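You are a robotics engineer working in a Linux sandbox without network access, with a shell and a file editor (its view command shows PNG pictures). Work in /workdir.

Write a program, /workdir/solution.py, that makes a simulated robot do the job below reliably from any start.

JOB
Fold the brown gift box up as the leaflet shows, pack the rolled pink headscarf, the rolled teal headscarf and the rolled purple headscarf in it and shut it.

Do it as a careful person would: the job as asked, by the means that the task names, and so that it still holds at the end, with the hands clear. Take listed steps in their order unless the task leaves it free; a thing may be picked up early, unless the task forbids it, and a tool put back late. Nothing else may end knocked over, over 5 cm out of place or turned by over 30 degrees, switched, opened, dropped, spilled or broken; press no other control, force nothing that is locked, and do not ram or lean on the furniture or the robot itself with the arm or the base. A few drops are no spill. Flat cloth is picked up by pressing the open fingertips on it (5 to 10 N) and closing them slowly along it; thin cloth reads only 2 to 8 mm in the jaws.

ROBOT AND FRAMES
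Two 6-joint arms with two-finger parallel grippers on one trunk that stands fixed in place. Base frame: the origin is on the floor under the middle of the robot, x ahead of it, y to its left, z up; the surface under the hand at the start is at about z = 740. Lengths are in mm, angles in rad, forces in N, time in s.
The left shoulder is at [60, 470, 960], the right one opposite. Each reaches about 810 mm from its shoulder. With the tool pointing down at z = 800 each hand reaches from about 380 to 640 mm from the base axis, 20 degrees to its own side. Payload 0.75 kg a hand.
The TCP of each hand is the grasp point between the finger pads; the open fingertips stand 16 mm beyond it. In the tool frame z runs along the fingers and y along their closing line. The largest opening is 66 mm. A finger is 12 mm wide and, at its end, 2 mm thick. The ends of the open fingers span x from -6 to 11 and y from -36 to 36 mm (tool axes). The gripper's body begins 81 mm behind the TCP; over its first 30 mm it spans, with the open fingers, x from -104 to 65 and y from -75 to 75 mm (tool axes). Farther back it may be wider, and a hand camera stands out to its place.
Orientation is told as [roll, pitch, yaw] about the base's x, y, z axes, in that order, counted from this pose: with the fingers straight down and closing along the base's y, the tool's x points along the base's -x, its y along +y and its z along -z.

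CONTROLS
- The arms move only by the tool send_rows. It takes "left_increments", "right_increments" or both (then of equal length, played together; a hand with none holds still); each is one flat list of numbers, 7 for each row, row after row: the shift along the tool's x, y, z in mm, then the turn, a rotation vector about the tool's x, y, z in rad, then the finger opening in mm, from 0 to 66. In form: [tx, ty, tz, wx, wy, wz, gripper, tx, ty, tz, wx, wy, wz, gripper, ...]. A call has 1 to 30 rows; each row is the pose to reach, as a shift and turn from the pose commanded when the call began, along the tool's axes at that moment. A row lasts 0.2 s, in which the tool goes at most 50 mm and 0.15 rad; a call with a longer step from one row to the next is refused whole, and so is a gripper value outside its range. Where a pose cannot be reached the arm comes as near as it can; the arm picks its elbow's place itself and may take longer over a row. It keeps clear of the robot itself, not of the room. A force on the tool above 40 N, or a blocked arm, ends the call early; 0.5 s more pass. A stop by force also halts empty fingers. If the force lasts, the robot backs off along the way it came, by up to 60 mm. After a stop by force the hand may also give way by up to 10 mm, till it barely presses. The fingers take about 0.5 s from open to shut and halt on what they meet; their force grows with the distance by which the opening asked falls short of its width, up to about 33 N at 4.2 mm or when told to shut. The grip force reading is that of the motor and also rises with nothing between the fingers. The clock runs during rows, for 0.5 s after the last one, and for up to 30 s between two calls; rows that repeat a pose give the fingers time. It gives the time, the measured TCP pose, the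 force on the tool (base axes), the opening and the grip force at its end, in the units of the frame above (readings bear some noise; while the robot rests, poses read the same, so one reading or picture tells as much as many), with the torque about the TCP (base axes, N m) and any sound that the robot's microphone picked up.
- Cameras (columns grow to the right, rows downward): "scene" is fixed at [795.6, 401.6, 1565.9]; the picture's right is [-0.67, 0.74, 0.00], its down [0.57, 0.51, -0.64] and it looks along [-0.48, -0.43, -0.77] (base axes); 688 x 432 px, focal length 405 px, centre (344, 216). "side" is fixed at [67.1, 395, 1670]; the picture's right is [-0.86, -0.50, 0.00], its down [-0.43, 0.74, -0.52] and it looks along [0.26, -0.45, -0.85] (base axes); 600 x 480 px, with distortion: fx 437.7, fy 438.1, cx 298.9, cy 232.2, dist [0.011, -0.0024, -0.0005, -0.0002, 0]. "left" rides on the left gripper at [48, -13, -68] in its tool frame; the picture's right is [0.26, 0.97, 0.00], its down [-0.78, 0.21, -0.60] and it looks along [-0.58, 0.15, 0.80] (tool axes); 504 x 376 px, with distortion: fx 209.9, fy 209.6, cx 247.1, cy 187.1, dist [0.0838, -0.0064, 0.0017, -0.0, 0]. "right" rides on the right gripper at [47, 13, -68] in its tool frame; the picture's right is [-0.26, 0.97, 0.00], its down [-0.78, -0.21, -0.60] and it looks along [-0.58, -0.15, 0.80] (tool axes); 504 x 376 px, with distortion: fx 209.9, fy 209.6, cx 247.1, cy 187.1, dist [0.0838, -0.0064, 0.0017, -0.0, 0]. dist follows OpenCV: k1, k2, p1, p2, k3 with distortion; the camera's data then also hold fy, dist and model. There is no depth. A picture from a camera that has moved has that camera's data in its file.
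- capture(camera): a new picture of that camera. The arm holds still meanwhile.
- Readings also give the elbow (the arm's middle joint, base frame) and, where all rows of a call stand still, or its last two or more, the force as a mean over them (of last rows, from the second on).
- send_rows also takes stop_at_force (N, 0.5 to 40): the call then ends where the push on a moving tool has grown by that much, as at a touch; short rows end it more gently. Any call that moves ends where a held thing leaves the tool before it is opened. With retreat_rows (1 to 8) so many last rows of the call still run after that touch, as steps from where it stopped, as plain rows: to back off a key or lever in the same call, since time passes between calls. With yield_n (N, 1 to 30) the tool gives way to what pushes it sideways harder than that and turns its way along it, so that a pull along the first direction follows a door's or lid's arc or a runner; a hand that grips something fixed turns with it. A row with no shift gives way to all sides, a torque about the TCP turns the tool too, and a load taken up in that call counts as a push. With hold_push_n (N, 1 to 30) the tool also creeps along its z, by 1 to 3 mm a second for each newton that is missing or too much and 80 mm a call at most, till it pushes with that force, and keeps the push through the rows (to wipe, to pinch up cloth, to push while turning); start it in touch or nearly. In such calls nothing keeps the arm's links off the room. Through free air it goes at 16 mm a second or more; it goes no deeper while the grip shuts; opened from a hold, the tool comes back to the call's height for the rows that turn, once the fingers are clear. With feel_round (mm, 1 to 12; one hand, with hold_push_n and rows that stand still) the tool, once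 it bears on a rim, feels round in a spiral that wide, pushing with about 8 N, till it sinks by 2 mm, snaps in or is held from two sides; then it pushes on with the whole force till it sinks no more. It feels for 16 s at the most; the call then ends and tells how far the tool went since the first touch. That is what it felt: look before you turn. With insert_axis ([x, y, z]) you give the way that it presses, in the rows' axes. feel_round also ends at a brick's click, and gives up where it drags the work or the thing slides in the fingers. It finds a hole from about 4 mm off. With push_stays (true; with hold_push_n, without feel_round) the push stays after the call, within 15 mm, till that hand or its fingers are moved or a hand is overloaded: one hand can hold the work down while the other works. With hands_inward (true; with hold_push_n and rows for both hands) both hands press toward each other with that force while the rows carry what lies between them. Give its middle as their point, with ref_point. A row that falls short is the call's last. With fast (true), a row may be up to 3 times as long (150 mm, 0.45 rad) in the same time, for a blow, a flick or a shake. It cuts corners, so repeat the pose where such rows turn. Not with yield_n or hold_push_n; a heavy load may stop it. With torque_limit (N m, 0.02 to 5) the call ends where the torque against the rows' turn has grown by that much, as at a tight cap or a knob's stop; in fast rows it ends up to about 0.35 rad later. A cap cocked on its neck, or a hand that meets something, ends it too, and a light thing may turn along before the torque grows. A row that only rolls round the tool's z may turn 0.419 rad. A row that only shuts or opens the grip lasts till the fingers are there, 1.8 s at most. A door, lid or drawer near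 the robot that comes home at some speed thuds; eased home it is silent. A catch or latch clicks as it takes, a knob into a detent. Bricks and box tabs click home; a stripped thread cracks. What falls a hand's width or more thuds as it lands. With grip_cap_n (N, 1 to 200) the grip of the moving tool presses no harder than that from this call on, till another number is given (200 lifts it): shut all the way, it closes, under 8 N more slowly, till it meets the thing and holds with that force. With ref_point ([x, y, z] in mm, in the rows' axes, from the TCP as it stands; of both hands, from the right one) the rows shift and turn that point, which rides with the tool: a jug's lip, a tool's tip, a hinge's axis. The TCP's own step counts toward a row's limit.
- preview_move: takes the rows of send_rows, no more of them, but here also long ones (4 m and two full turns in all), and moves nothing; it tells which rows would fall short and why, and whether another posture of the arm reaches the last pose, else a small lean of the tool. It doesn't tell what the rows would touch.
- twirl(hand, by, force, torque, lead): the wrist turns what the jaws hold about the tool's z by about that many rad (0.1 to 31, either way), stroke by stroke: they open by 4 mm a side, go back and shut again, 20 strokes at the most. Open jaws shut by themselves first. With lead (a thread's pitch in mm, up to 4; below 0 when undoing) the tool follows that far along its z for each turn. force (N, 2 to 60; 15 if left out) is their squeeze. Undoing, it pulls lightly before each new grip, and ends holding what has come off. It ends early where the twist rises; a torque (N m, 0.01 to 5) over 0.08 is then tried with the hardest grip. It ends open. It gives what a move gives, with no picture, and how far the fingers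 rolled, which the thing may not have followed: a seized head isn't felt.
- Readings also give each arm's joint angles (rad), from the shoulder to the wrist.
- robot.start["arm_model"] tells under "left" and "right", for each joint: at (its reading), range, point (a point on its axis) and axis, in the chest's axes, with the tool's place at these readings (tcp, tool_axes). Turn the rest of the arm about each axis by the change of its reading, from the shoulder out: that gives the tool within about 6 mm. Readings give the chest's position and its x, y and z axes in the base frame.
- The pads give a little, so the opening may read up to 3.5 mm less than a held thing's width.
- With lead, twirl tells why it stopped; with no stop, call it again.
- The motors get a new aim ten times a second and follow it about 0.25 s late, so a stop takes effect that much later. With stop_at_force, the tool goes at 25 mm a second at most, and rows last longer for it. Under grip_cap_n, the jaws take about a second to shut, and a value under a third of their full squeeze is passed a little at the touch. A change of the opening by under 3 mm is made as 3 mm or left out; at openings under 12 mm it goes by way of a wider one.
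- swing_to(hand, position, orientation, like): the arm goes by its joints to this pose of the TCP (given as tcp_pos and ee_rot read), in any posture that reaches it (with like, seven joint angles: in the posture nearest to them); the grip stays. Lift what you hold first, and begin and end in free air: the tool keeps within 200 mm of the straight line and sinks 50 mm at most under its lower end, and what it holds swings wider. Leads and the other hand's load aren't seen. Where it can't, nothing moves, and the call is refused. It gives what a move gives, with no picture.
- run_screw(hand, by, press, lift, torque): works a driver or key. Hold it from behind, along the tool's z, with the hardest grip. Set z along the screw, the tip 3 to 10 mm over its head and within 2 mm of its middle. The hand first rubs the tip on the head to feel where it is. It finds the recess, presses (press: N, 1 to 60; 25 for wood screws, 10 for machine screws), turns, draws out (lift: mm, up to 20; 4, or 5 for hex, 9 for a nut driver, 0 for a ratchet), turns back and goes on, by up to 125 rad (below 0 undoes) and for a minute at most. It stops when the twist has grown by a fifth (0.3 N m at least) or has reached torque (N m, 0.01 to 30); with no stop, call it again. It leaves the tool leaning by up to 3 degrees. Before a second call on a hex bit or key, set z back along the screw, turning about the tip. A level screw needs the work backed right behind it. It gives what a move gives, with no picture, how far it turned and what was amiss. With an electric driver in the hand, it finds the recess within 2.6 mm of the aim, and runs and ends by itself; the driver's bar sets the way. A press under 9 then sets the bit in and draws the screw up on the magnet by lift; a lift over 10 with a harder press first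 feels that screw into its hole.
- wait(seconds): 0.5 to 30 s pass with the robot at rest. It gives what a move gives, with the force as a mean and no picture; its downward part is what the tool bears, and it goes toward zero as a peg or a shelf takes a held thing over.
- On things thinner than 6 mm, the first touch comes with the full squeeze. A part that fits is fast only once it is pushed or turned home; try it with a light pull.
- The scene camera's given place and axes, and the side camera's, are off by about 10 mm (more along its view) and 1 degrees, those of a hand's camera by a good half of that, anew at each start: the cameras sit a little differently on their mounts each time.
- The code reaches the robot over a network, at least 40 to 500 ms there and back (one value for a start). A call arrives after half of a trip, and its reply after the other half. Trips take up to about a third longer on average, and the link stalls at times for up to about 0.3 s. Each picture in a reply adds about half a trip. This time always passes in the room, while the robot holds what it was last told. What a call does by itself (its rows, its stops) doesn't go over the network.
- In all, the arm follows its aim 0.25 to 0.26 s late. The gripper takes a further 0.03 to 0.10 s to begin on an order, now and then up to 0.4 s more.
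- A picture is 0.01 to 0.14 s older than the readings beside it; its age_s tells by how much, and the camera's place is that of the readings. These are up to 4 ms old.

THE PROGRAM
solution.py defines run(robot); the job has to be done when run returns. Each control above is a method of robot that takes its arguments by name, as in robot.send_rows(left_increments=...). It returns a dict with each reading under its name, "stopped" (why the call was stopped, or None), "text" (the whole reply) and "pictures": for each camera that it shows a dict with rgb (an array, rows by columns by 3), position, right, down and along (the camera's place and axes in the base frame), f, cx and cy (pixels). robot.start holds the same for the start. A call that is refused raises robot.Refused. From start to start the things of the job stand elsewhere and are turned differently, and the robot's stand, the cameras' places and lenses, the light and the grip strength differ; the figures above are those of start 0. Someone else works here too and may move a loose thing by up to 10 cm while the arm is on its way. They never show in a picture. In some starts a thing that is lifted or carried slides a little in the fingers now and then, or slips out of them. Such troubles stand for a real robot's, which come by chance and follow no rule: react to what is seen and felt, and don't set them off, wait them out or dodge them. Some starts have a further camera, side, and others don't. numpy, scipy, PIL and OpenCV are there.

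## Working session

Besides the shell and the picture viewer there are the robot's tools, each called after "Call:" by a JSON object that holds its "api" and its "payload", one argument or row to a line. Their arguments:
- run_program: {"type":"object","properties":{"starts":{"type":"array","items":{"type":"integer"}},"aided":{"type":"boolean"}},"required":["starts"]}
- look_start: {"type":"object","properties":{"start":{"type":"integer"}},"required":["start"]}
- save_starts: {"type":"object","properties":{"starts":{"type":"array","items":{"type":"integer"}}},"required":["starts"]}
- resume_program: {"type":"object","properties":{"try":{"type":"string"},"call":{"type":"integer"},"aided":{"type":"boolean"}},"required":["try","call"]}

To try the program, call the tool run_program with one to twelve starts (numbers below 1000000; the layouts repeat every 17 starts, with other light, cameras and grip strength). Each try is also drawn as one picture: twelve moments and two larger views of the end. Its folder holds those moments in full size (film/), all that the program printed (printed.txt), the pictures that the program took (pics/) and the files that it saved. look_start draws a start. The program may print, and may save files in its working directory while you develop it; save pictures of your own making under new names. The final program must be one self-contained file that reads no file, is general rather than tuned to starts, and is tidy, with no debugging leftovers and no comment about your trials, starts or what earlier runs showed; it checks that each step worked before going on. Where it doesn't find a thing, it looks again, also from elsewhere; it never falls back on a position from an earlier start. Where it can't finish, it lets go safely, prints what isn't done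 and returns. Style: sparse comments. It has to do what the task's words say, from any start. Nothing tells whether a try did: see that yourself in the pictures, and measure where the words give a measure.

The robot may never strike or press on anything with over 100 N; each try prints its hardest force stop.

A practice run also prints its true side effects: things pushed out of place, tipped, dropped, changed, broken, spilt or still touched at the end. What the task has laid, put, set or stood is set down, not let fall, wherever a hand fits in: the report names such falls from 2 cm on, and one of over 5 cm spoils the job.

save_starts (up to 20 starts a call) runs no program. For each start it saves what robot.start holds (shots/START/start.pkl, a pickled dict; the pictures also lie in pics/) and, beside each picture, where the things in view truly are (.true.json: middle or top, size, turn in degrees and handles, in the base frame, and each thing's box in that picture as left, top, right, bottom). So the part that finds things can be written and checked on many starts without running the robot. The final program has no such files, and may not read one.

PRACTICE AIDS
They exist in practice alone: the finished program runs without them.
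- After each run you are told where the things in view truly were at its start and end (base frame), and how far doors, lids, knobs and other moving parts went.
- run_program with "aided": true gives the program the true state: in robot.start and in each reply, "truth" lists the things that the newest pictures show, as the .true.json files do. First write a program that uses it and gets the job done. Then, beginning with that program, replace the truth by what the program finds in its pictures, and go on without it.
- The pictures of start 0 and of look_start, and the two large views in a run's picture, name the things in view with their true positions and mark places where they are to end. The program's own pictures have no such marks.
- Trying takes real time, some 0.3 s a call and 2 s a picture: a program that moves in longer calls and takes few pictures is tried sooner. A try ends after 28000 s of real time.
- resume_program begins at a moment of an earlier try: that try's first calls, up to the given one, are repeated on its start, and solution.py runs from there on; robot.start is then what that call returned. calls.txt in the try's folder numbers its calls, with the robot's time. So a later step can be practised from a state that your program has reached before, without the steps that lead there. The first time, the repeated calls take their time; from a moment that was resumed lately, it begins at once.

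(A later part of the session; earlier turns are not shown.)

```bash
cd /workdir && ls src && wc -l src/* && ls runs | tail -8
```

```text
10_kin.py
20_rig.py
30_view.py
40_box.py
45_room.py
47_find.py
48_fit.py
50_moves.py
55_look.py
60_fold.py
70_lid.py
80_pack.py
90_job.py
   163 src/10_kin.py
   118 src/20_rig.py
   129 src/30_view.py
   158 src/40_box.py
   133 src/45_room.py
   140 src/47_find.py
   169 src/48_fit.py
   315 src/50_moves.py
   177 src/55_look.py
   313 src/60_fold.py
   190 src/70_lid.py
   178 src/80_pack.py
   154 src/90_job.py
  2337 total
058_start42
059_start38
060_start44
060_start47
060_start49
060_start50
060_start51
060_start52
```

```bash
cd /workdir && cat src/60_fold.py
```

```text
# ---------------------------------------------------------------- folding

SHOVE = 13.0


class Crease:
    """A crease whose inner panel lies on the table, seen in section: u outward from it, z up from the table."""

    def __init__(self, box, name):
        _, point, out, outline = PANELS[name]
        outline = PANELS[{"top": "inner", "back": "lid"}.get(name, name)][3]
        self.out, self.along = box.way(*out, 0), box.way(out[1], -out[0], 0)
        reach = (np.array(outline) - point) @ out
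        self.width = reach.max()
        rim = np.array(outline)[reach > self.width - 0.1] @ (out[1], -out[0])
        self.middle = box.at(*point, 0) + self.along * (rim.max() + rim.min()) / 2
        self.half = (rim.max() - rim.min()) / 2

    def at(self, u, z, spot):
        return self.middle + self.out * u + UP * z + self.along * spot

    def on_panel(self, angle, r, off=0.0):
        """A point r from the crease and off behind the panel's outer face."""
        c, s = np.cos(rad(angle)), np.sin(rad(angle))
        return r * c + (CARD / 2 + off) * s, CARD / 2 + r * s - (CARD / 2 + off) * c

    def axes(self, roll, lean, flip):
        """Jaws across the crease; the wrist lies outward by roll and along the crease by lean."""
        back = np.cos(rad(lean)) * (np.cos(rad(roll)) * UP + np.sin(rad(roll)) * self.out) + np.sin(rad(lean)) * self.along
        across = np.cos(rad(roll)) * self.out - np.sin(rad(roll)) * UP
        return aim(-back, cross(across * flip, -back))


def sprung(angle):
    """Where a crease comes to rest after it was bent so far."""
    return 0.56 * angle - 2


class Folder(Looker):
    def expect(self, holder, **angles):
        shift, holder.anchor = holder.drift(), holder.tip()
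        self.box = Box(self.box.x + shift[0], self.box.y + shift[1], self.box.yaw, self.box.angles | angles)

    def standing(self, but=(), box=None):
        """Points on the scarves and on the card that is off the table."""
        points = (box or self.box).points([n for n in PANELS if n not in but])
        return np.vstack([points[points[:, 2] > TABLE + 9]] + [s.points() for s in self.scarves.values() if s])

    def poke(self, hand, name, top, spot, lean, flip, width):
        """The outer finger's pad slides along the table into a flat panel's edge and takes it up by friction."""
        crease = Crease(self.box, name)
        R = crease.axes(np.degrees(4.5 / width), lean, flip)
        pose = lambda u, z: touch_pose(crease.at(u, z, spot), R, flip, width)
        force = lambda u, z: crease.out * u + UP * z
        rim, angles, holder = crease.width, np.r_[0:20:1.5, 20:top + 1:4], self.other(hand)
        self.go(hand, pose(rim + 7, 25), width)
        self.slide(hand, pose(rim + 6, 4), step=8)
        self.settle(hand, within=1.5)
        self.follow(hand, [pose(rim + u, 0.3) for u in (6, 6, 6, 3, 0, 0, 0, 0)],
                    push=[force(u, z) for u, z in ((0, -2), (0, -4), (0, -4), (-2, -4), (-4, -4), (-7, -4), (1 - SHOVE, -3), (-SHOVE, -3))])
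        lack = UP * np.clip(21 - holder.force[2], 0, 7)
        holder.holding = holder.holding - lack
        self.follow(hand, [pose(*crease.on_panel(a, rim, -0.5)) for a in angles],
                    push=[force(*rot_z(rad(a))[:2, :2] @ (-SHOVE, 1 + min(a, 15) * 16 / rim)) for a in angles])
        self.debug("poked", hand, crease)
        holder.holding = holder.holding + lack
        self.unload(hand)
        u, z = crease.on_panel(top, rim)
        self.follow(hand, [pose(u + 6, z + 8)] * 2 + [pose(rim + 10, z + 8)], push=np.zeros(3))

    @staticmethod
    def sweep_poses(crease, spot, lean, flip, width, roll, end, rest, top, count):
        """The outer finger comes down beside the raised edge, takes it up and goes on round the crease."""
        edge = lambda angle: vec(*crease.on_panel(angle, crease.width))
        under = np.clip(edge(rest)[1] - 4.5, 2, 10)
        face = under * vec(np.tan(rad(roll + 5)), 1)
        tips = [(edge(rest) - face + (11, 30), 0), (edge(rest) - face + (9, 0), 0)]
        for angle in np.linspace(rest, top, count):
            t = np.clip((angle - 40) / 45, 0, 1)
            tip = (1 - t) * (edge(angle) - face - (4, 0)) + t * vec(*crease.on_panel(angle, crease.width - 10))
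            tips.append((tip, np.clip((angle - 50) / 70, 0, 1)))
        widths = [width + t * (28 - width) for _, t in tips]
        return [touch_pose(crease.at(*tip, spot), crease.axes(roll + t * (end - roll), lean, flip), flip, w)
                for (tip, t), w in zip(tips, widths)], widths

    def rest(self, name):
        return self.box.angles[name] + self.box.angles.get({"top": "inner", "back": "lid"}.get(name), 0)

    def plan_sweep(self, name, top):
        crease, options = Crease(self.box, name), []
        for hand, flip, lean, spot, (width, roll), end in product(
                self.hands, (1, -1), (0, 15, -15, 28, -28, 38, -38), (0, 0.6, -0.6), ((40, 20), (66, 20), (66, 12), (66, 6)), (12, 40)):
            how = spot * min(crease.half, 50), lean, flip, width, roll, end
            poses, widths = self.sweep_poses(crease, *how, self.rest(name), top, 4)
            poses = [touch_pose(crease.at(crease.width, 0, how[0]), crease.axes(5, lean, flip), flip, width)] + poses
            options.append(Move(hand, poses, [width] + widths, abs(lean) / 6 + 2 * abs(spot) - roll / 6, how))
        works = self.rate(options, self.standing(family(name)))
        swept = np.vstack([self.standing(box=self.box.copy(**{name: a})) for a in (90, min(top, 160))])
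        if name == "top":
            spots = [(abs(x) / 15 + (y + 102) / 4, (x, y)) for x in (-20, -10, 0, 10, 20) for y in (-95, -102)]
        elif PANELS[name][0] == "base":
            spots = [(abs(y) / 25, (x, y)) for x in (-25, 25) for y in (-45, -20, 20, 45)]
        else:
            spots = [((200 - y) / 25 if name == "flap" else abs(y - 190) / 25, (x, y)) for x in (-45, 0, 45) for y in (150, 180, 220)]
        holds = self.holds(spots, swept, width=14 if name == "top" else 36)
        shove = -SHOVE * crease.out
        return self.pair([m.lean_on(shove, 0) for m in works], [m.lean_on(-shove * BRACE - 24 * UP, -1) for m in holds])

    def sweep(self, name, top):
        score, work, hold = self.plan_sweep(name, top)
        hand = work.hand
        self.hold(hold, 24)
        self.debug(f"sweep {name} {hand.name} {np.round(work.how)} {score:.0f}", hold.hand)
        if self.rest(name) < 8.5:
            self.poke(hand, name, 40, *work.how[:4])
            self.expect(hold.hand, **{name: 18})
            self.locate(name)
            if self.rest(name) < 8.5:
                raise Failed(f"the {name} stayed flat")
        crease = Crease(self.box, name)
        poses, widths = self.sweep_poses(crease, *work.how, self.rest(name), top, int(top / 9))
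        self.go(hand, poses[0], widths[0])
        self.slide(hand, poses[1], step=8)
        self.settle(hand, within=1.5)
        self.follow(hand, between(poses[1], poses[2], 5))
        self.drive(hand, poses[3:], widths[3:], chunk=3, limit=26)
        self.debug("top", hand, crease)
        self.unload(hand)
        back = poses[:1:-1]
        self.follow(hand, back[:len(back) * 2 // 3])
        self.expect(hold.hand, **{name: sprung(top)})
        self.lift(hand, 45)
        self.lift(hold.hand, 25)

    def forks(self, name, spots, avoid):
        """Holds with the jaws astride a wall and the inner tip on the base: leaning out, then leaning in."""
        crease, options = Crease(self.box, name), []
        top = crease.on_panel(self.box.angles[name], crease.width)[0] - CARD / 2
        for hand, flip, lean, (cost, spot) in product(self.hands, (1, -1), (12, -12, 22, -22, 32, -32, 42, -42), spots):
            poses = [touch_pose(crease.at(u, z, spot - np.tan(rad(lean)) * (CARD - z) * 0.5), crease.axes(roll, lean, flip))
                     for u, z, roll in ((top, 80, 3), (top, 38, 3), (0, CARD, -4), (0, CARD, 3))]
            options.append(Move(hand, poses, [44, 44, 5, 5], cost + abs(lean) / 12))
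        return self.rate(options, avoid, shy=11)

    def fork(self, move, name):
        hand, crease = move.hand, Crease(self.box, name)
        self.make_room(move)
        self.go(hand, move.poses[0], 44)
        self.confirm(hand)
        down = between(*move.poses[:2], 12) + between(move.poses[1], raised(move.poses[3], 6), 6)
        self.follow(hand, down, np.interp(np.arange(len(down)), [0, len(down) - 5, len(down) - 1], [44, 44, 16]))
        self.follow(hand, [raised(move.poses[3], 5)] * 3 + [raised(move.poses[3], 1)], 5)
        hand.holding = self.press(hand, -UP * 20)
        hand.anchor = hand.tip() - crease.out * ((hand.tip() - crease.middle) @ crease.out)
        self.expect(hand)

    def unfork(self, move):
        hand = move.hand
        self.unload(hand)
        self.follow(hand, [hand.pose(), raised(hand.pose(), 6)], push=np.zeros(3))
        self.follow(hand, [raised(hand.pose(), 2)] * 2 + between(hand.pose(), move.poses[1], 8)[1:] + move.poses[:1], 44)

    def ear_poses(self, name, R, angles):
        side, (_, y), (_, out), outline = PANELS[name]
        touches = []
        for angle in angles:
            box = self.box.copy(**{name: angle, side: 87})
            F, t = box.frames()[name]
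            touches.append(backed(touch_pose(F @ vec(np.sign(outline[0][0]) * 126, y + out * 34, 0) + t, R), box, name))
        return zip(*touches)

    def plan_ear(self, name, top):
        options, side, first = [], PANELS[name][0], self.box.angles[name] - 22
        for hand, lean, way, yaw in product(self.hands, (0, 15, 28, 42), (-45, -20, 0, 20, 45), range(0, 360, 90)):
            if lean or not way:
                back = rot_z(hand.side * rad(90 - way))[:, 0]
                R = aim(-UP * np.cos(rad(lean)) - back * np.sin(rad(lean)), rot_z(rad(yaw) + self.box.yaw)[:, 0])
                poses, depths = self.ear_poses(name, R, np.linspace(first, top, 4))
                options.append(Move(hand, [raised(poses[0], 30), *poses], 0, max(depths) / 4 + lean / 20, R))
        avoid = self.standing([side, name])
        works = self.rate(options, avoid)
        away = np.sign(Crease(self.box, side).along @ self.box.way(0, -PANELS[name][1][1], 0))
        return self.pair(works, self.forks(side, [(0, 5 * away), (2, 20 * away), (2, -10 * away)], avoid))

    def ear(self, name, top):
        score, work, hold = self.plan_ear(name, top)
        self.fork(hold, PANELS[name][0])
        hand, (poses, _) = work.hand, self.ear_poses(name, work.how, np.linspace(self.box.angles[name] - 22, top, 17))
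        self.debug(f"ear {name} {hand.name} {score:.0f}", hold.hand)
        self.go(hand, raised(poses[0], 30), 0)
        self.slide(hand, poses[0], step=10)
        self.settle(hand, within=2)
        self.follow(hand, poses[:4])
        if self.drive(hand, poses[4:10], chunk=3, limit=14):
            hold.hand.goal = hold.hand.solve(*hold.poses[2], 10)
            self.drive(hand, poses[10:], chunk=3, limit=14)
        self.debug(f"top {work.how[:, 2]} {work.cost:.1f}", hand)
        reached = np.argmin([np.linalg.norm(p - hand.pose()[0]) for p, _ in poses])
        self.unload(hand)
        self.follow(hand, poses[reached::-1][:10])
        self.expect(hold.hand, **{name: sprung(top * (reached - 2) / 14) - 4})
        self.lift(hand, 40)
        self.unfork(hold)

    def raise_poses(self, spot, lean, flip, count):
        """The outer finger slides in under the front wall and stands it up."""
        crease, rest = Crease(self.box, "front"), self.box.angles["front"]
        start = vec(*crease.on_panel(rest, 38, 4))
        start[1] = max(start[1], 4)
        tips = [start + (50, 42), start + (12, 0), start] + [crease.on_panel(a, 37) for a in np.linspace(rest + 5, 89, count)]
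        rolls = [48] * 3 + list(np.linspace(48, 60, count))
        return [touch_pose(crease.at(*tip, spot), crease.axes(roll, lean, flip), flip, 66) for tip, roll in zip(tips, rolls)]

    def roll_poses(self, spot, lean, flip, angles):
        """With the outer finger on the front wall, the inner one takes the inner wall over and down."""
        crease, poses, widths = Crease(self.box, "front"), [], []
        for rolled in angles:
            F, t = self.box.copy(front=89, top=min(rolled, 90), inner=max(rolled - 90, 0)).frames()["inner"]
            point = F @ vec(0, -126.3 - 33, 0) + t - crease.middle
            tip = vec(point @ crease.out, point[2])
            u, z = crease.on_panel(89, 36) - tip
            roll = np.clip(np.degrees(np.arctan2(-z, u)), -8, 60)
            widths.append(u / np.cos(rad(roll)) + 0.06 * (roll < -7) * (50 - tip[1]))
            poses.append(touch_pose(crease.at(*tip, spot), crease.axes(roll, lean, flip), -flip, widths[-1]))
        return poses, widths

    def pry(self, hand, spot, lean, flip):
        """The outer fingertip wedges the front wall up at the creased wall top."""
        crease = Crease(self.box, "front")
        pose = lambda u, z: touch_pose(crease.at(u, z, spot), crease.axes(45, lean, flip), flip, 66)
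        force = lambda u, z: crease.out * u + UP * z
        self.go(hand, pose(98, 46), 66)
        self.slide(hand, pose(56, 5), step=10)
        self.settle(hand, within=1.5)
        self.follow(hand, [pose(u, 1.5) for u in (56, 56, 53, 50, 50, 50)], push=[force(u, -2) for u in (0, 0, -2, -5, -9, -10)])
        angles = np.linspace(0, 45, 9)
        arc = [pose(*crease.on_panel(a, 50, -1.5)) for a in angles]
        self.follow(hand, arc, push=[force(*rot_z(rad(a))[:2, :2] @ (-10, min(7, a / 2))) for a in angles])
        self.debug("pried", hand, crease)
        self.unload(hand)
        self.follow(hand, [arc[5], pose(52, 20), pose(60, 20)], push=np.zeros(3))

    def plan_roll(self):
        options = []
        for flip, lean, spot in product((1, -1), (0, 12, -12), (0, 20, -20)):
            poses, widths = self.roll_poses(spot, lean, flip, (42, 60, 100, 140, 180))
            poses = self.raise_poses(spot, lean, flip, 2) + poses + [self.lock_pose(spot, lean, flip, -26, 5, -14, 35)]
            options.append(Move(self.right, poses, [66] * 5 + widths + [35], abs(lean) / 6 + abs(spot) / 10, (spot, lean, flip)))
        standing = self.standing(family("front"))
        holds = self.holds([((45 - y) / 15, (0, y)) for y in (25, 45)], standing, [self.left])
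        return self.pair(self.rate(options, standing), holds)

    def roll(self):
        """Stands the front wall up, and rolls the inner wall over the ears until its tabs click."""
        score, work, hold = self.plan_roll()
        hand = work.hand
        self.hold(hold, 24)
        if self.box.angles["front"] < 78:
            self.clicks = 0
        if self.box.angles["front"] < 15:
            self.pry(hand, *work.how)
            self.expect(hold.hand, front=27)
            self.locate("front")
            if self.box.angles["front"] < 15:
                raise Failed("the front wall stayed flat")
        poses = self.raise_poses(*work.how, 9)
        self.go(hand, poses[0], 66)
        self.slide(hand, poses[1], step=8)
        self.settle(hand, within=1.5)
        self.slide(hand, poses[2], step=5)
        self.debug(f"roll {np.round(work.how)} {score:.0f}", hand)
        self.drive(hand, poses[3:])
        if not self.drive(hand, *self.roll_poses(*work.how, range(42, 79, 6)), limit=18):
            raise Failed("the fingers caught on the inner wall's edge")
        self.drive(hand, *self.roll_poses(*work.how, (84, 90)), limit=22)
        # Easing off lets the ears spring out from under the inner wall.
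        angles = 80, 70, 60, 70, 78, 86, 92, 98, 105, 112, 120, 128, 136, 143, 150
        for _ in range(3):
            if self.drive(hand, *self.roll_poses(*work.how, angles), limit=27):
                break
            hand.load = np.zeros(6)
            self.debug("jam", hand)
        else:
            raise Failed("the inner wall jammed")
        self.debug("rolled", hand, Crease(self.box, "front"))
        self.lock(hand, *work.how)
        self.expect(hold.hand, **LOCKED)
        self.lift(hand, 70)
        self.lift(hold.hand, 25)

    def lock_pose(self, spot, lean, flip, u, z, roll, width):
        crease = Crease(self.box, "front")
        return touch_pose(crease.at(u, z, spot), crease.axes(roll, lean, flip), -flip, width)

    def lock(self, hand, spot, lean, flip):
        """Squeezes the inner wall against the front wall and presses its tabs into the slots."""
        drift = self.other(hand).drift()
        pose = lambda *how: self.lock_pose(spot, lean, flip, *how)
        moved = lambda *how: [(p + drift, R) for p, R in [pose(*how)] * 4]
        for u, z, roll, width, grip in ((-23, 17, -10, 28, 27), (-25, 11, -12, 32, 30), (-26, 5, -14, 35, 32)):
            self.drive(hand, [pose(u, z, roll, width)] * 2, grip)
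        hand.load = np.zeros(6)
        self.follow(hand, moved(-22, 5, -14, 31), 0, push=np.zeros(3), slack=30)
        self.debug("squeezed", hand, Crease(self.box, "front"))
        for roll, down in ((-8, 0), (-8, 12), (-14, 18), (-17, 19), (-10, 0), (-19, 21)):
            if self.clicks < 2:
                self.follow(hand, moved(-8, 5, roll, 10), push=-UP * down, slack=30)
                self.debug(f"down {down} {self.clicks}", hand, Crease(self.box, "front"))
        self.unload(hand)
        self.follow(hand, [hand.pose()] * 3, push=np.zeros(3), slack=60)
        self.follow(hand, [raised(hand.pose(), by) for by in (1, 3, 6, 8, 10)], (20, 24, 30, 36, 40), push=np.zeros(3), slack=60)
```

```bash
cd /workdir && cat src/70_lid.py src/80_pack.py
```

```text
# ---------------------------------------------------------------- the lid

POISED = 154


def on_card(box, name, x, y, R, finger=0, width=0.0):
    """The pose in which a fingertip touches a panel's outer face."""
    F, t = box.frames()[name]
    return backed(touch_pose(F @ vec(x, y, 0) + t, R, finger, width), box, name, width)[0]


class Closer(Folder):
    def swung(self, angle):
        """The box with its lid turned by so much from flat: the back wall goes first."""
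        back = min(max(0.6 * angle, angle - 9), 90)
        return self.box.copy(back=back, lid=angle - back)

    def lid_poses(self, lean, flip, angles):
        """One finger pushes the lid over; at the last the other one backs the back wall."""
        crease, poses = Crease(self.box, "back"), []
        widths = np.interp(angles, (100, 120, 147, POISED, 168, 183), (6, 66, 66, 52.5, 58.5, 64))
        for angle, width in zip(angles, widths):
            R = crease.axes(np.interp(angle, (30, 100, 140, POISED), (55, 48, 35, 33)), lean, flip)
            reach = np.interp(angle, (50, 95, 125, 140), (124, 110, 62, 48))
            poses.append(on_card(self.swung(angle), "lid", 0, 119.5 + reach, R, -flip, width))
        return poses, widths

    def lid_moves(self, angles):
        return [Move(self.left, *self.lid_poses(*how, angles), abs(how[0]) / 4, how) for how in product((0, 10, -10, -20), (1, -1))]

    def wing_poses(self, R, angles):
        poses = []
        for angle in angles:
            F, t = self.swung(angle).frames()["wing-"]
            turned = turn(self.box.way(rad(angle) * 0.45, 0, 0)) @ R
            poses.append((F @ vec(-92 - 25, 210, CARD) + t - turned @ vec(TIP_X, 0, TIP_Z), turned))
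        return poses

    def hoist(self, R):
        """Takes the lid up by its near wing, so far that fingers fit under it afterwards."""
        hand, poses = self.left, self.wing_poses(R, np.arange(0, 65, 4))
        self.go(hand, raised(poses[0], 40), 30)
        self.slide(hand, poses[0], step=8)
        self.settle(hand, within=1.5)
        self.follow(hand, poses[:1] * 4, 1)
        self.debug("gripped", hand)
        self.drive(hand, poses, chunk=5, limit=14)
        self.debug("hoisted", hand, None, ("scene",))
        self.unload(hand)
        self.follow(hand, poses[:6:-1])
        self.follow(hand, poses[7:8] * 3, 30)
        self.lift(hand, 50)

    def push_lid(self, how, top):
        hand, rest = self.left, self.rest("back")
        poses, widths = self.lid_poses(*how, np.linspace(rest - 3, top, int((top - rest) / 5) + 2))
        start = poses[0][0] + self.box.way(0, 46, 0), poses[0][1]
        self.go(hand, start, widths[0])
        self.slide(hand, poses[0], step=8)
        self.drive(hand, poses, widths, chunk=4, limit=18)
        return poses

    def plan_back(self):
        swept = np.vstack([self.standing(box=self.swung(a)) for a in (0, 50, 80, 100)])
        holds = self.holds([((30 - y) / 15, (x, y)) for x in (0, 30) for y in (-10, 10, 30)], swept, [self.right])
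        grips = []
        for lean, flip in product((10, 20, 28), (1, -1)):
            R = self.box.R @ aim((0, -np.sin(rad(lean)), -np.cos(rad(lean))), (0, flip, 0))
            grips.append(Move(self.left, self.wing_poses(R, (0, 30, 64)), 30, abs(lean - 20) / 5, R))
        score, grip, hold = self.pair(self.rate(grips, self.standing(family("back"))), holds)
        other, work, _ = self.pair(self.rate(self.lid_moves((20, 50, 100)), self.standing(family("back"))), [hold])
        return min(score, other), grip, work, hold

    def raise_back(self):
        score, grip, work, hold = self.plan_back()
        self.hold(hold, 16)
        self.debug(f"back {score:.0f} {grip.how[:, 2]} {work.how} {hold.how[0]} {hold.how[1][:, 2]}", hold.hand)
        if self.rest("back") < 12:
            self.hoist(grip.how)
            self.expect(hold.hand, back=21, lid=3)
            self.locate("lid")
            if self.rest("back") < 12:
                raise Failed("the lid stayed flat")
        poses = self.push_lid(work.how, 101)
        self.debug("up", self.left, None, ("scene",))
        self.unload(self.left)
        self.follow(self.left, poses[::-1][:12])
        self.slide(self.left, (self.left.pose()[0] + self.box.way(0, 35, 0), self.left.pose()[1]), step=10)
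        self.expect(hold.hand, back=36, lid=2)
        self.lift(hold.hand, 25)

    def backing_poses(self, lean, flip):
        """For a lid that is bent already: one finger stands the back wall up, and the other takes the lid along."""
        crease = Crease(self.box, "back")
        ways = [(u, 55, 66) for u in np.linspace(110, 2, 14)] + list(np.linspace((2, 55, 66), (2, 33, 52.5), 7)[1:])
        return [touch_pose(crease.at(u, 43, 0), crease.axes(roll, lean, flip), flip, w) for u, roll, w in ways], [w for *_, w in ways]

    def tuck_poses(self, box, lean, flip):
        """The shut fingers' back meets the flap's edge and goes with it to just behind the wall top."""
        R, tips = Crease(box, "front").axes(22, lean, flip), []
        for angle in range(min(int(box.angles["flap"]), 60), 120, 7):
            F, t = box.copy(flap=angle).frames()["flap"]
            _, y, z = (F @ vec(0, 292.5, 0) + t - box.at(0, 0, 0)) @ box.R
            tips.append((0, y + 3, max(z - 17, 57)))
        tips = [tips[0] + vec(0, -22, 3)] + [tip for tip in tips if tip[1] < -58] + [(0, -56, 57)]
        return [touch_pose(box.at(*tip), R, -flip, 4.2) for tip in tips]

    def plan_close(self):
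        swept = np.vstack([self.standing(family("front"), self.swung(a)) for a in (100, 125, 140)])
        around = self.standing(family("back") + family("front"))
        works = self.rate(self.lid_moves((45, 90, 130, 180, POISED)), around)
        holds = self.holds([(0, (0, -68.5))], swept, [self.right], width=0, height=52, leans=(48,))
        score, work, hold = self.pair(works, holds)
        tucks = [Move(self.right, self.tuck_poses(self.swung(POISED), *how), 0, abs(how[0]) / 4, how)
                 for how in product((0, 10, -10), (1, -1))]
        other, _, tuck = self.pair([work], self.rate(tucks, around))
        return min(score, other), work, hold, tuck

    def nudge(self, hand, way, step=8):
        p, R = hand.pose()
        self.slide(hand, (p + self.box.way(*way), R), step=step)

    def bring_over(self, how):
        """Takes the lid over until its wings are in the box and hook the back wall up."""
        if self.box.angles["lid"] < 25:
            self.push_lid(how, 100)
            poses, widths = self.lid_poses(*how, [*range(105, 145, 5), 144, 148, 151, POISED])
        else:
            poses, widths = self.backing_poses(*how)
            self.go(self.left, poses[0], widths[0])
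        if not self.drive(self.left, poses, widths, chunk=4, limit=20):
            raise Failed("the lid doesn't come over")

    def bear_down(self, poses, widths):
        """The left hand adds force only downward, so as not to shove the box along."""
        hand, push = self.left, 0.0
        for i in range(len(poses) + 5):
            i = min(i, len(poses) - 1)
            self.follow(hand, [poses[i]] * 2, widths[i], push=-UP * push)
            lag = hand.pose()[0][2] - poses[i][0][2]
            if i == len(poses) - 1 and (lag < 1 or hand.force[2] > 22):
                break
            push = np.clip(push + 0.5 * lag, 0, 26)

    def tuck(self, how, lowering):
        """The right hand bends the flap in, and the left one bears the lid down until the flap is behind the wall."""
        left, right = self.hands
        left.holding, left.anchor = np.zeros(3), left.tip()
        self.locate("lid")
        if not 144 < self.rest("back") < 161:
            raise Failed("the lid isn't where it should be")
        poses = self.tuck_poses(self.box, *how)
        self.go(right, poses[0], 0)
        self.settle(right, within=2)
        if not self.drive(right, poses[1:], chunk=3, limit=14):
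            raise Failed("the flap doesn't bend")
        self.debug("bent", right)
        self.expect(left)
        self.bear_down(*lowering)
        self.debug(f"lowered L{left.force} m{self.miss(left):.1f}", right)
        self.unload(right)
        self.nudge(right, (0, -10, 1), 2)
        self.play({left: [(left.goal, left.grip)]}, {left: -UP * 3})
        self.nudge(right, (0, -50, 30), 10)
        self.box = self.swung(168).copy(flap=92)
        self.locate("lid")
        if self.box.angles["flap"] < 74 or self.rest("back") < 160:
            raise Failed("the flap stayed outside")

    def close(self):
        left, right = self.hands
        score, work, hold, tuck = self.plan_close()
        self.hold(hold, 20)
        self.debug(f"close {score:.0f} {work.how} {hold.how[1][:, 0]} {tuck.how}", right)
        self.bring_over(work.how)
        self.debug("over", left)
        self.expect(right)
        lowering, pressing = (self.lid_poses(*work.how, angles) for angles in ((157, 161, 165, 168), (172, 176, 180)))
        self.box = self.swung(POISED)
        self.lift(right, 4)
        self.nudge(right, (0, -50, 10), 10)
        self.tuck(tuck.how, lowering)
        self.bear_down(*pressing)
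        self.debug(f"pressed m{self.miss(left):.1f}", left, None, ("scene", "right"))
        self.lift(left, 30)
        self.nudge(left, (0, 60, 30))
        # Until the lid is seen to stay shut, the hands keep clear of where it would spring to.
        self.seen, self.box = self.box.copy(back=89, lid=91, flap=88).angles, self.box.copy(back=50, lid=52, flap=50)


# ---------------------------------------------------------------- the scarves

SLOTS = -51.0, 51.0, 0.0


def grasp_pose(scarf, lean, roll, flip, floor=0.0):
    """Jaws across a roll; the wrist lies along it by lean and across it by roll."""
    across, along, _ = rot_z(scarf.yaw).T
    lean, roll = rad(lean), rad(roll)
    back = np.cos(lean) * (np.cos(roll) * UP + np.sin(roll) * across) + np.sin(lean) * along
    R = aim(-back, cross((np.cos(roll) * across - np.sin(roll) * UP) * flip, -back))
    tips = 3.5 + 5 * abs(np.sin(lean)) + 31 * abs(np.sin(roll))
    return scarf.middle + UP * floor + R @ (-TIP_X, 0, (Scarf.HEIGHT / 2 - tips) / back[2] - TIP_Z), R


def hover(pose):
    """Over a grasp, where the hand camera has the whole roll in view."""
    return pose[0] + 105 * UP + 20 * pose[1][:, 0] - 35 * pose[1][:, 2] * (1, 1, 0), pose[1]


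class Packer(Closer):
    def in_box(self, scarf):
        """A roll's points in the box's own frame."""
        return (scarf.points() - self.box.at(0, 0, 0)) @ self.box.R

    def floor(self, scarf):
        return CARD * (np.linalg.norm(self.box.points() - scarf.middle, axis=1).min() < 16)

    def packed(self, name):
        if not self.scarves.get(name):
            return False
        x, y, _ = self.in_box(self.scarves[name]).T
        return np.abs(x).max() < 85 and -56 < y.min() and y.max() < 70

    def seek(self, name):
        """Looks for a roll: over the box and both halves of the table, then with the fixed cameras."""
        self.scarves[name] = None
        for _ in range(2):
            for views in (lambda: self.overview(self.right), lambda: self.overview(self.left), self.top_views, self.fixed_views):
                if scarf := find_scarf(views(), name):
                    self.scarves[name] = scarf
                    return
        raise Failed(f"the {name} headscarf is not in sight")

    def top_views(self):
        point = self.box.at(0, 5, 15)
        for hand in (self.right, self.left):
            way = self.box.yaw - hand.side * np.pi / 2
            choices = [look_pose(hand, point, slanted(way, rad(tilt)), -rot_z(way)[:, 0], distance)
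                       for tilt in (8, 16, 26) for distance in (260, 300)]
            if view := self.look(hand, choices):
                return [view]
        return []

    def plan_carry(self, name, targets):
        """The best grasp that takes a roll to one of the targets (cost, roll as it is to lie)."""
        scarf, options = self.scarves[name], []
        others = [s.points() for n, s in self.scarves.items() if s and n != name]
        avoid = np.vstack([p[p[:, 2] > TABLE + 9] for p in [self.box.points()] + others])
        floor = self.floor(scarf)
        for hand, *how in product(self.hands, (0, 12, -12, 24, -24, 36, -36), (0, 7, -7, 14, -14), (1, -1)):
            take = grasp_pose(scarf, *how, floor)
            options.append(Move(hand, [hover(take), take], 56, abs(how[0]) / 8 + abs(how[1]) / 2.5, how))
        best = -99, None, None
        for take in self.rate(options, avoid)[:40]:
            if worth(take.room) - take.cost < best[0]:
                break
            puts = []
            for (cost, target), half in product(targets, (0, np.pi)):
                put = grasp_pose(Scarf(target.x, target.y, target.yaw + half), *take.how, self.floor(target) + 1)
                puts.append(Move(take.hand, [raised(put, 80), put], 44, cost, target))
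            for put in self.rate(puts, avoid, card=lambda gap: 12 + gap)[:1]:
                if (score := worth(min(take.room, put.room)) - take.cost - put.cost) > best[0]:
                    best = score, take, put
        if not best[1]:
            raise Failed(f"no grasp for the {name} headscarf")
        return best

    def carry(self, name, targets):
        for _ in range(5):
            if not self.scarves.get(name):
                self.seek(name)
            known, (_, take, put) = self.scarves[name], self.plan_carry(name, targets)
            hand = take.hand
            self.make_room(take)
            self.go(hand, take.poses[0], 66)
            self.play({hand: [(hand.goal, 66)] * 2})
            seen = self.scarves[name] = find_scarf([self.picture(hand)], name)
            if seen and np.linalg.norm(seen.middle - known.middle) < 12 and abs(wrap(seen.yaw - known.yaw, np.pi)) < 0.2:
                break
        else:
            raise Failed(f"the {name} headscarf keeps moving")
        seen.yaw = known.yaw + wrap(seen.yaw - known.yaw, np.pi)
        pose = grasp_pose(seen, *take.how, self.floor(seen))
        self.slide(hand, raised(pose, 32), 58 if self.floor(seen) else 64, step=15)
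        self.settle(hand, within=2)
        self.still_there(hand, name)
        self.slide(hand, pose, step=6)
        self.follow(hand, [pose] * 6, 0, grip_cap_n=14)
        self.debug(f"grasp {name} {hand.name} {take.how}", hand)
        self.scarves[name], hand.laden = None, True
        try:
            self.slide(hand, raised(pose, 8), step=4)
            self.still_held(hand)
            self.slide(hand, raised(pose, 40), step=10)
            self.make_room(put)
            self.lay(hand, put.poses[1])
        except Failed:
            self.still_held(hand)
            self.slide(hand, raised(hand.pose(), 30), step=10)
            self.lay(hand, raised(pose, 1))
            raise
        self.scarves[name] = put.how
        self.scarves[name] = find_scarf([v for v in [self.look(hand, [hover(put.poses[1])], 8)] if v], name)

    def lay(self, hand, pose):
        self.still_held(hand)
        self.go(hand, raised(pose, 80))
        self.still_held(hand)
        self.debug("carried", hand)
        self.settle(hand, within=3, tries=2)
        self.slide(hand, raised(pose, 30), step=12)
        self.settle(hand, within=2)
        self.still_held(hand)
        self.slide(hand, pose, step=5)
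        self.debug("put", hand)
        self.follow(hand, [pose] * 3, 46.5, grip_cap_n=200)
        hand.laden = False
        self.slide(hand, raised(pose, 80), step=10)

    def still_there(self, hand, name):
        view, points = self.picture(hand), self.scarves[name].at(Scarf.SKIN[np.abs(Scarf.SKIN[:, 1]) > 20] * (0.6, 0.8, 0) + 20 * UP)
        points = points[view.clear(view.project(points))]
        if len(points) > 5 and view.seen(view.colour(HUES[name]), points).mean() < 0.15:
            self.scarves[name] = None
            raise Failed(f"the {name} headscarf has moved")
        self.debug(f"there {len(points)} {view.seen(view.colour(HUES[name]), points).mean():.2f}")

    def still_held(self, hand):
        if hand.width < 25 or not hand.laden:
            hand.laden = False
            self.play({hand: [(hand.goal, max(hand.width, 44))] * 2}, grip_cap_n=200)
            raise Failed("the headscarf is not in the fingers")

    def set_aside(self, name, taken):
        """Lays a roll on the nearest bare piece of table that is well clear of the given points."""
        scarf, spots = self.scarves[name], []
        taken = np.vstack([taken, self.box.points()] + [s.points() for n, s in self.scarves.items() if s and n != name])
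        near = cKDTree(taken[:, :2])
        for x, y, yaw in product(range(300, 541, 30), range(-520, 521, 20), (0, np.pi / 2)):
            spot = Scarf(x, y, yaw)
            points = spot.points()
            if (near.query(points[:, :2])[0].min() > 45 and self.leaflet_gap(points) > 70
                    and self.on_table(spot.at(Scarf.SKIN * (2, 1.4, 0)))):
                spots.append((np.linalg.norm(spot.middle - scarf.middle) / 40 + abs(x - 390) / 60, spot))
        self.carry(name, sorted(spots, key=lambda s: s[0])[:12])

    def pack(self, name):
        others = [self.in_box(s)[:, 0].mean() for n, s in self.scarves.items() if n != name and self.packed(n)]
        free = [x for x in SLOTS if all(abs(x - other) > 27 for other in others)] or [0.0]
        targets = [(6 * (x == 0), Scarf(*self.box.at(x, 4, 0)[:2], self.box.yaw)) for x in free]
        if not self.scarves.get(name):
            self.seek(name)
        try:
            self.plan_carry(name, targets)
        except Failed:
            self.set_aside(name, self.scarves[name].points())
        self.carry(name, targets)
        self.look_inside()

    def look_inside(self):
        views = self.top_views()
        for name, known in self.scarves.items():
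            seen = find_scarf(views, name)
            if seen or known and np.linalg.norm(self.in_box(known).mean(0)) < 90:
                self.scarves[name] = seen
```

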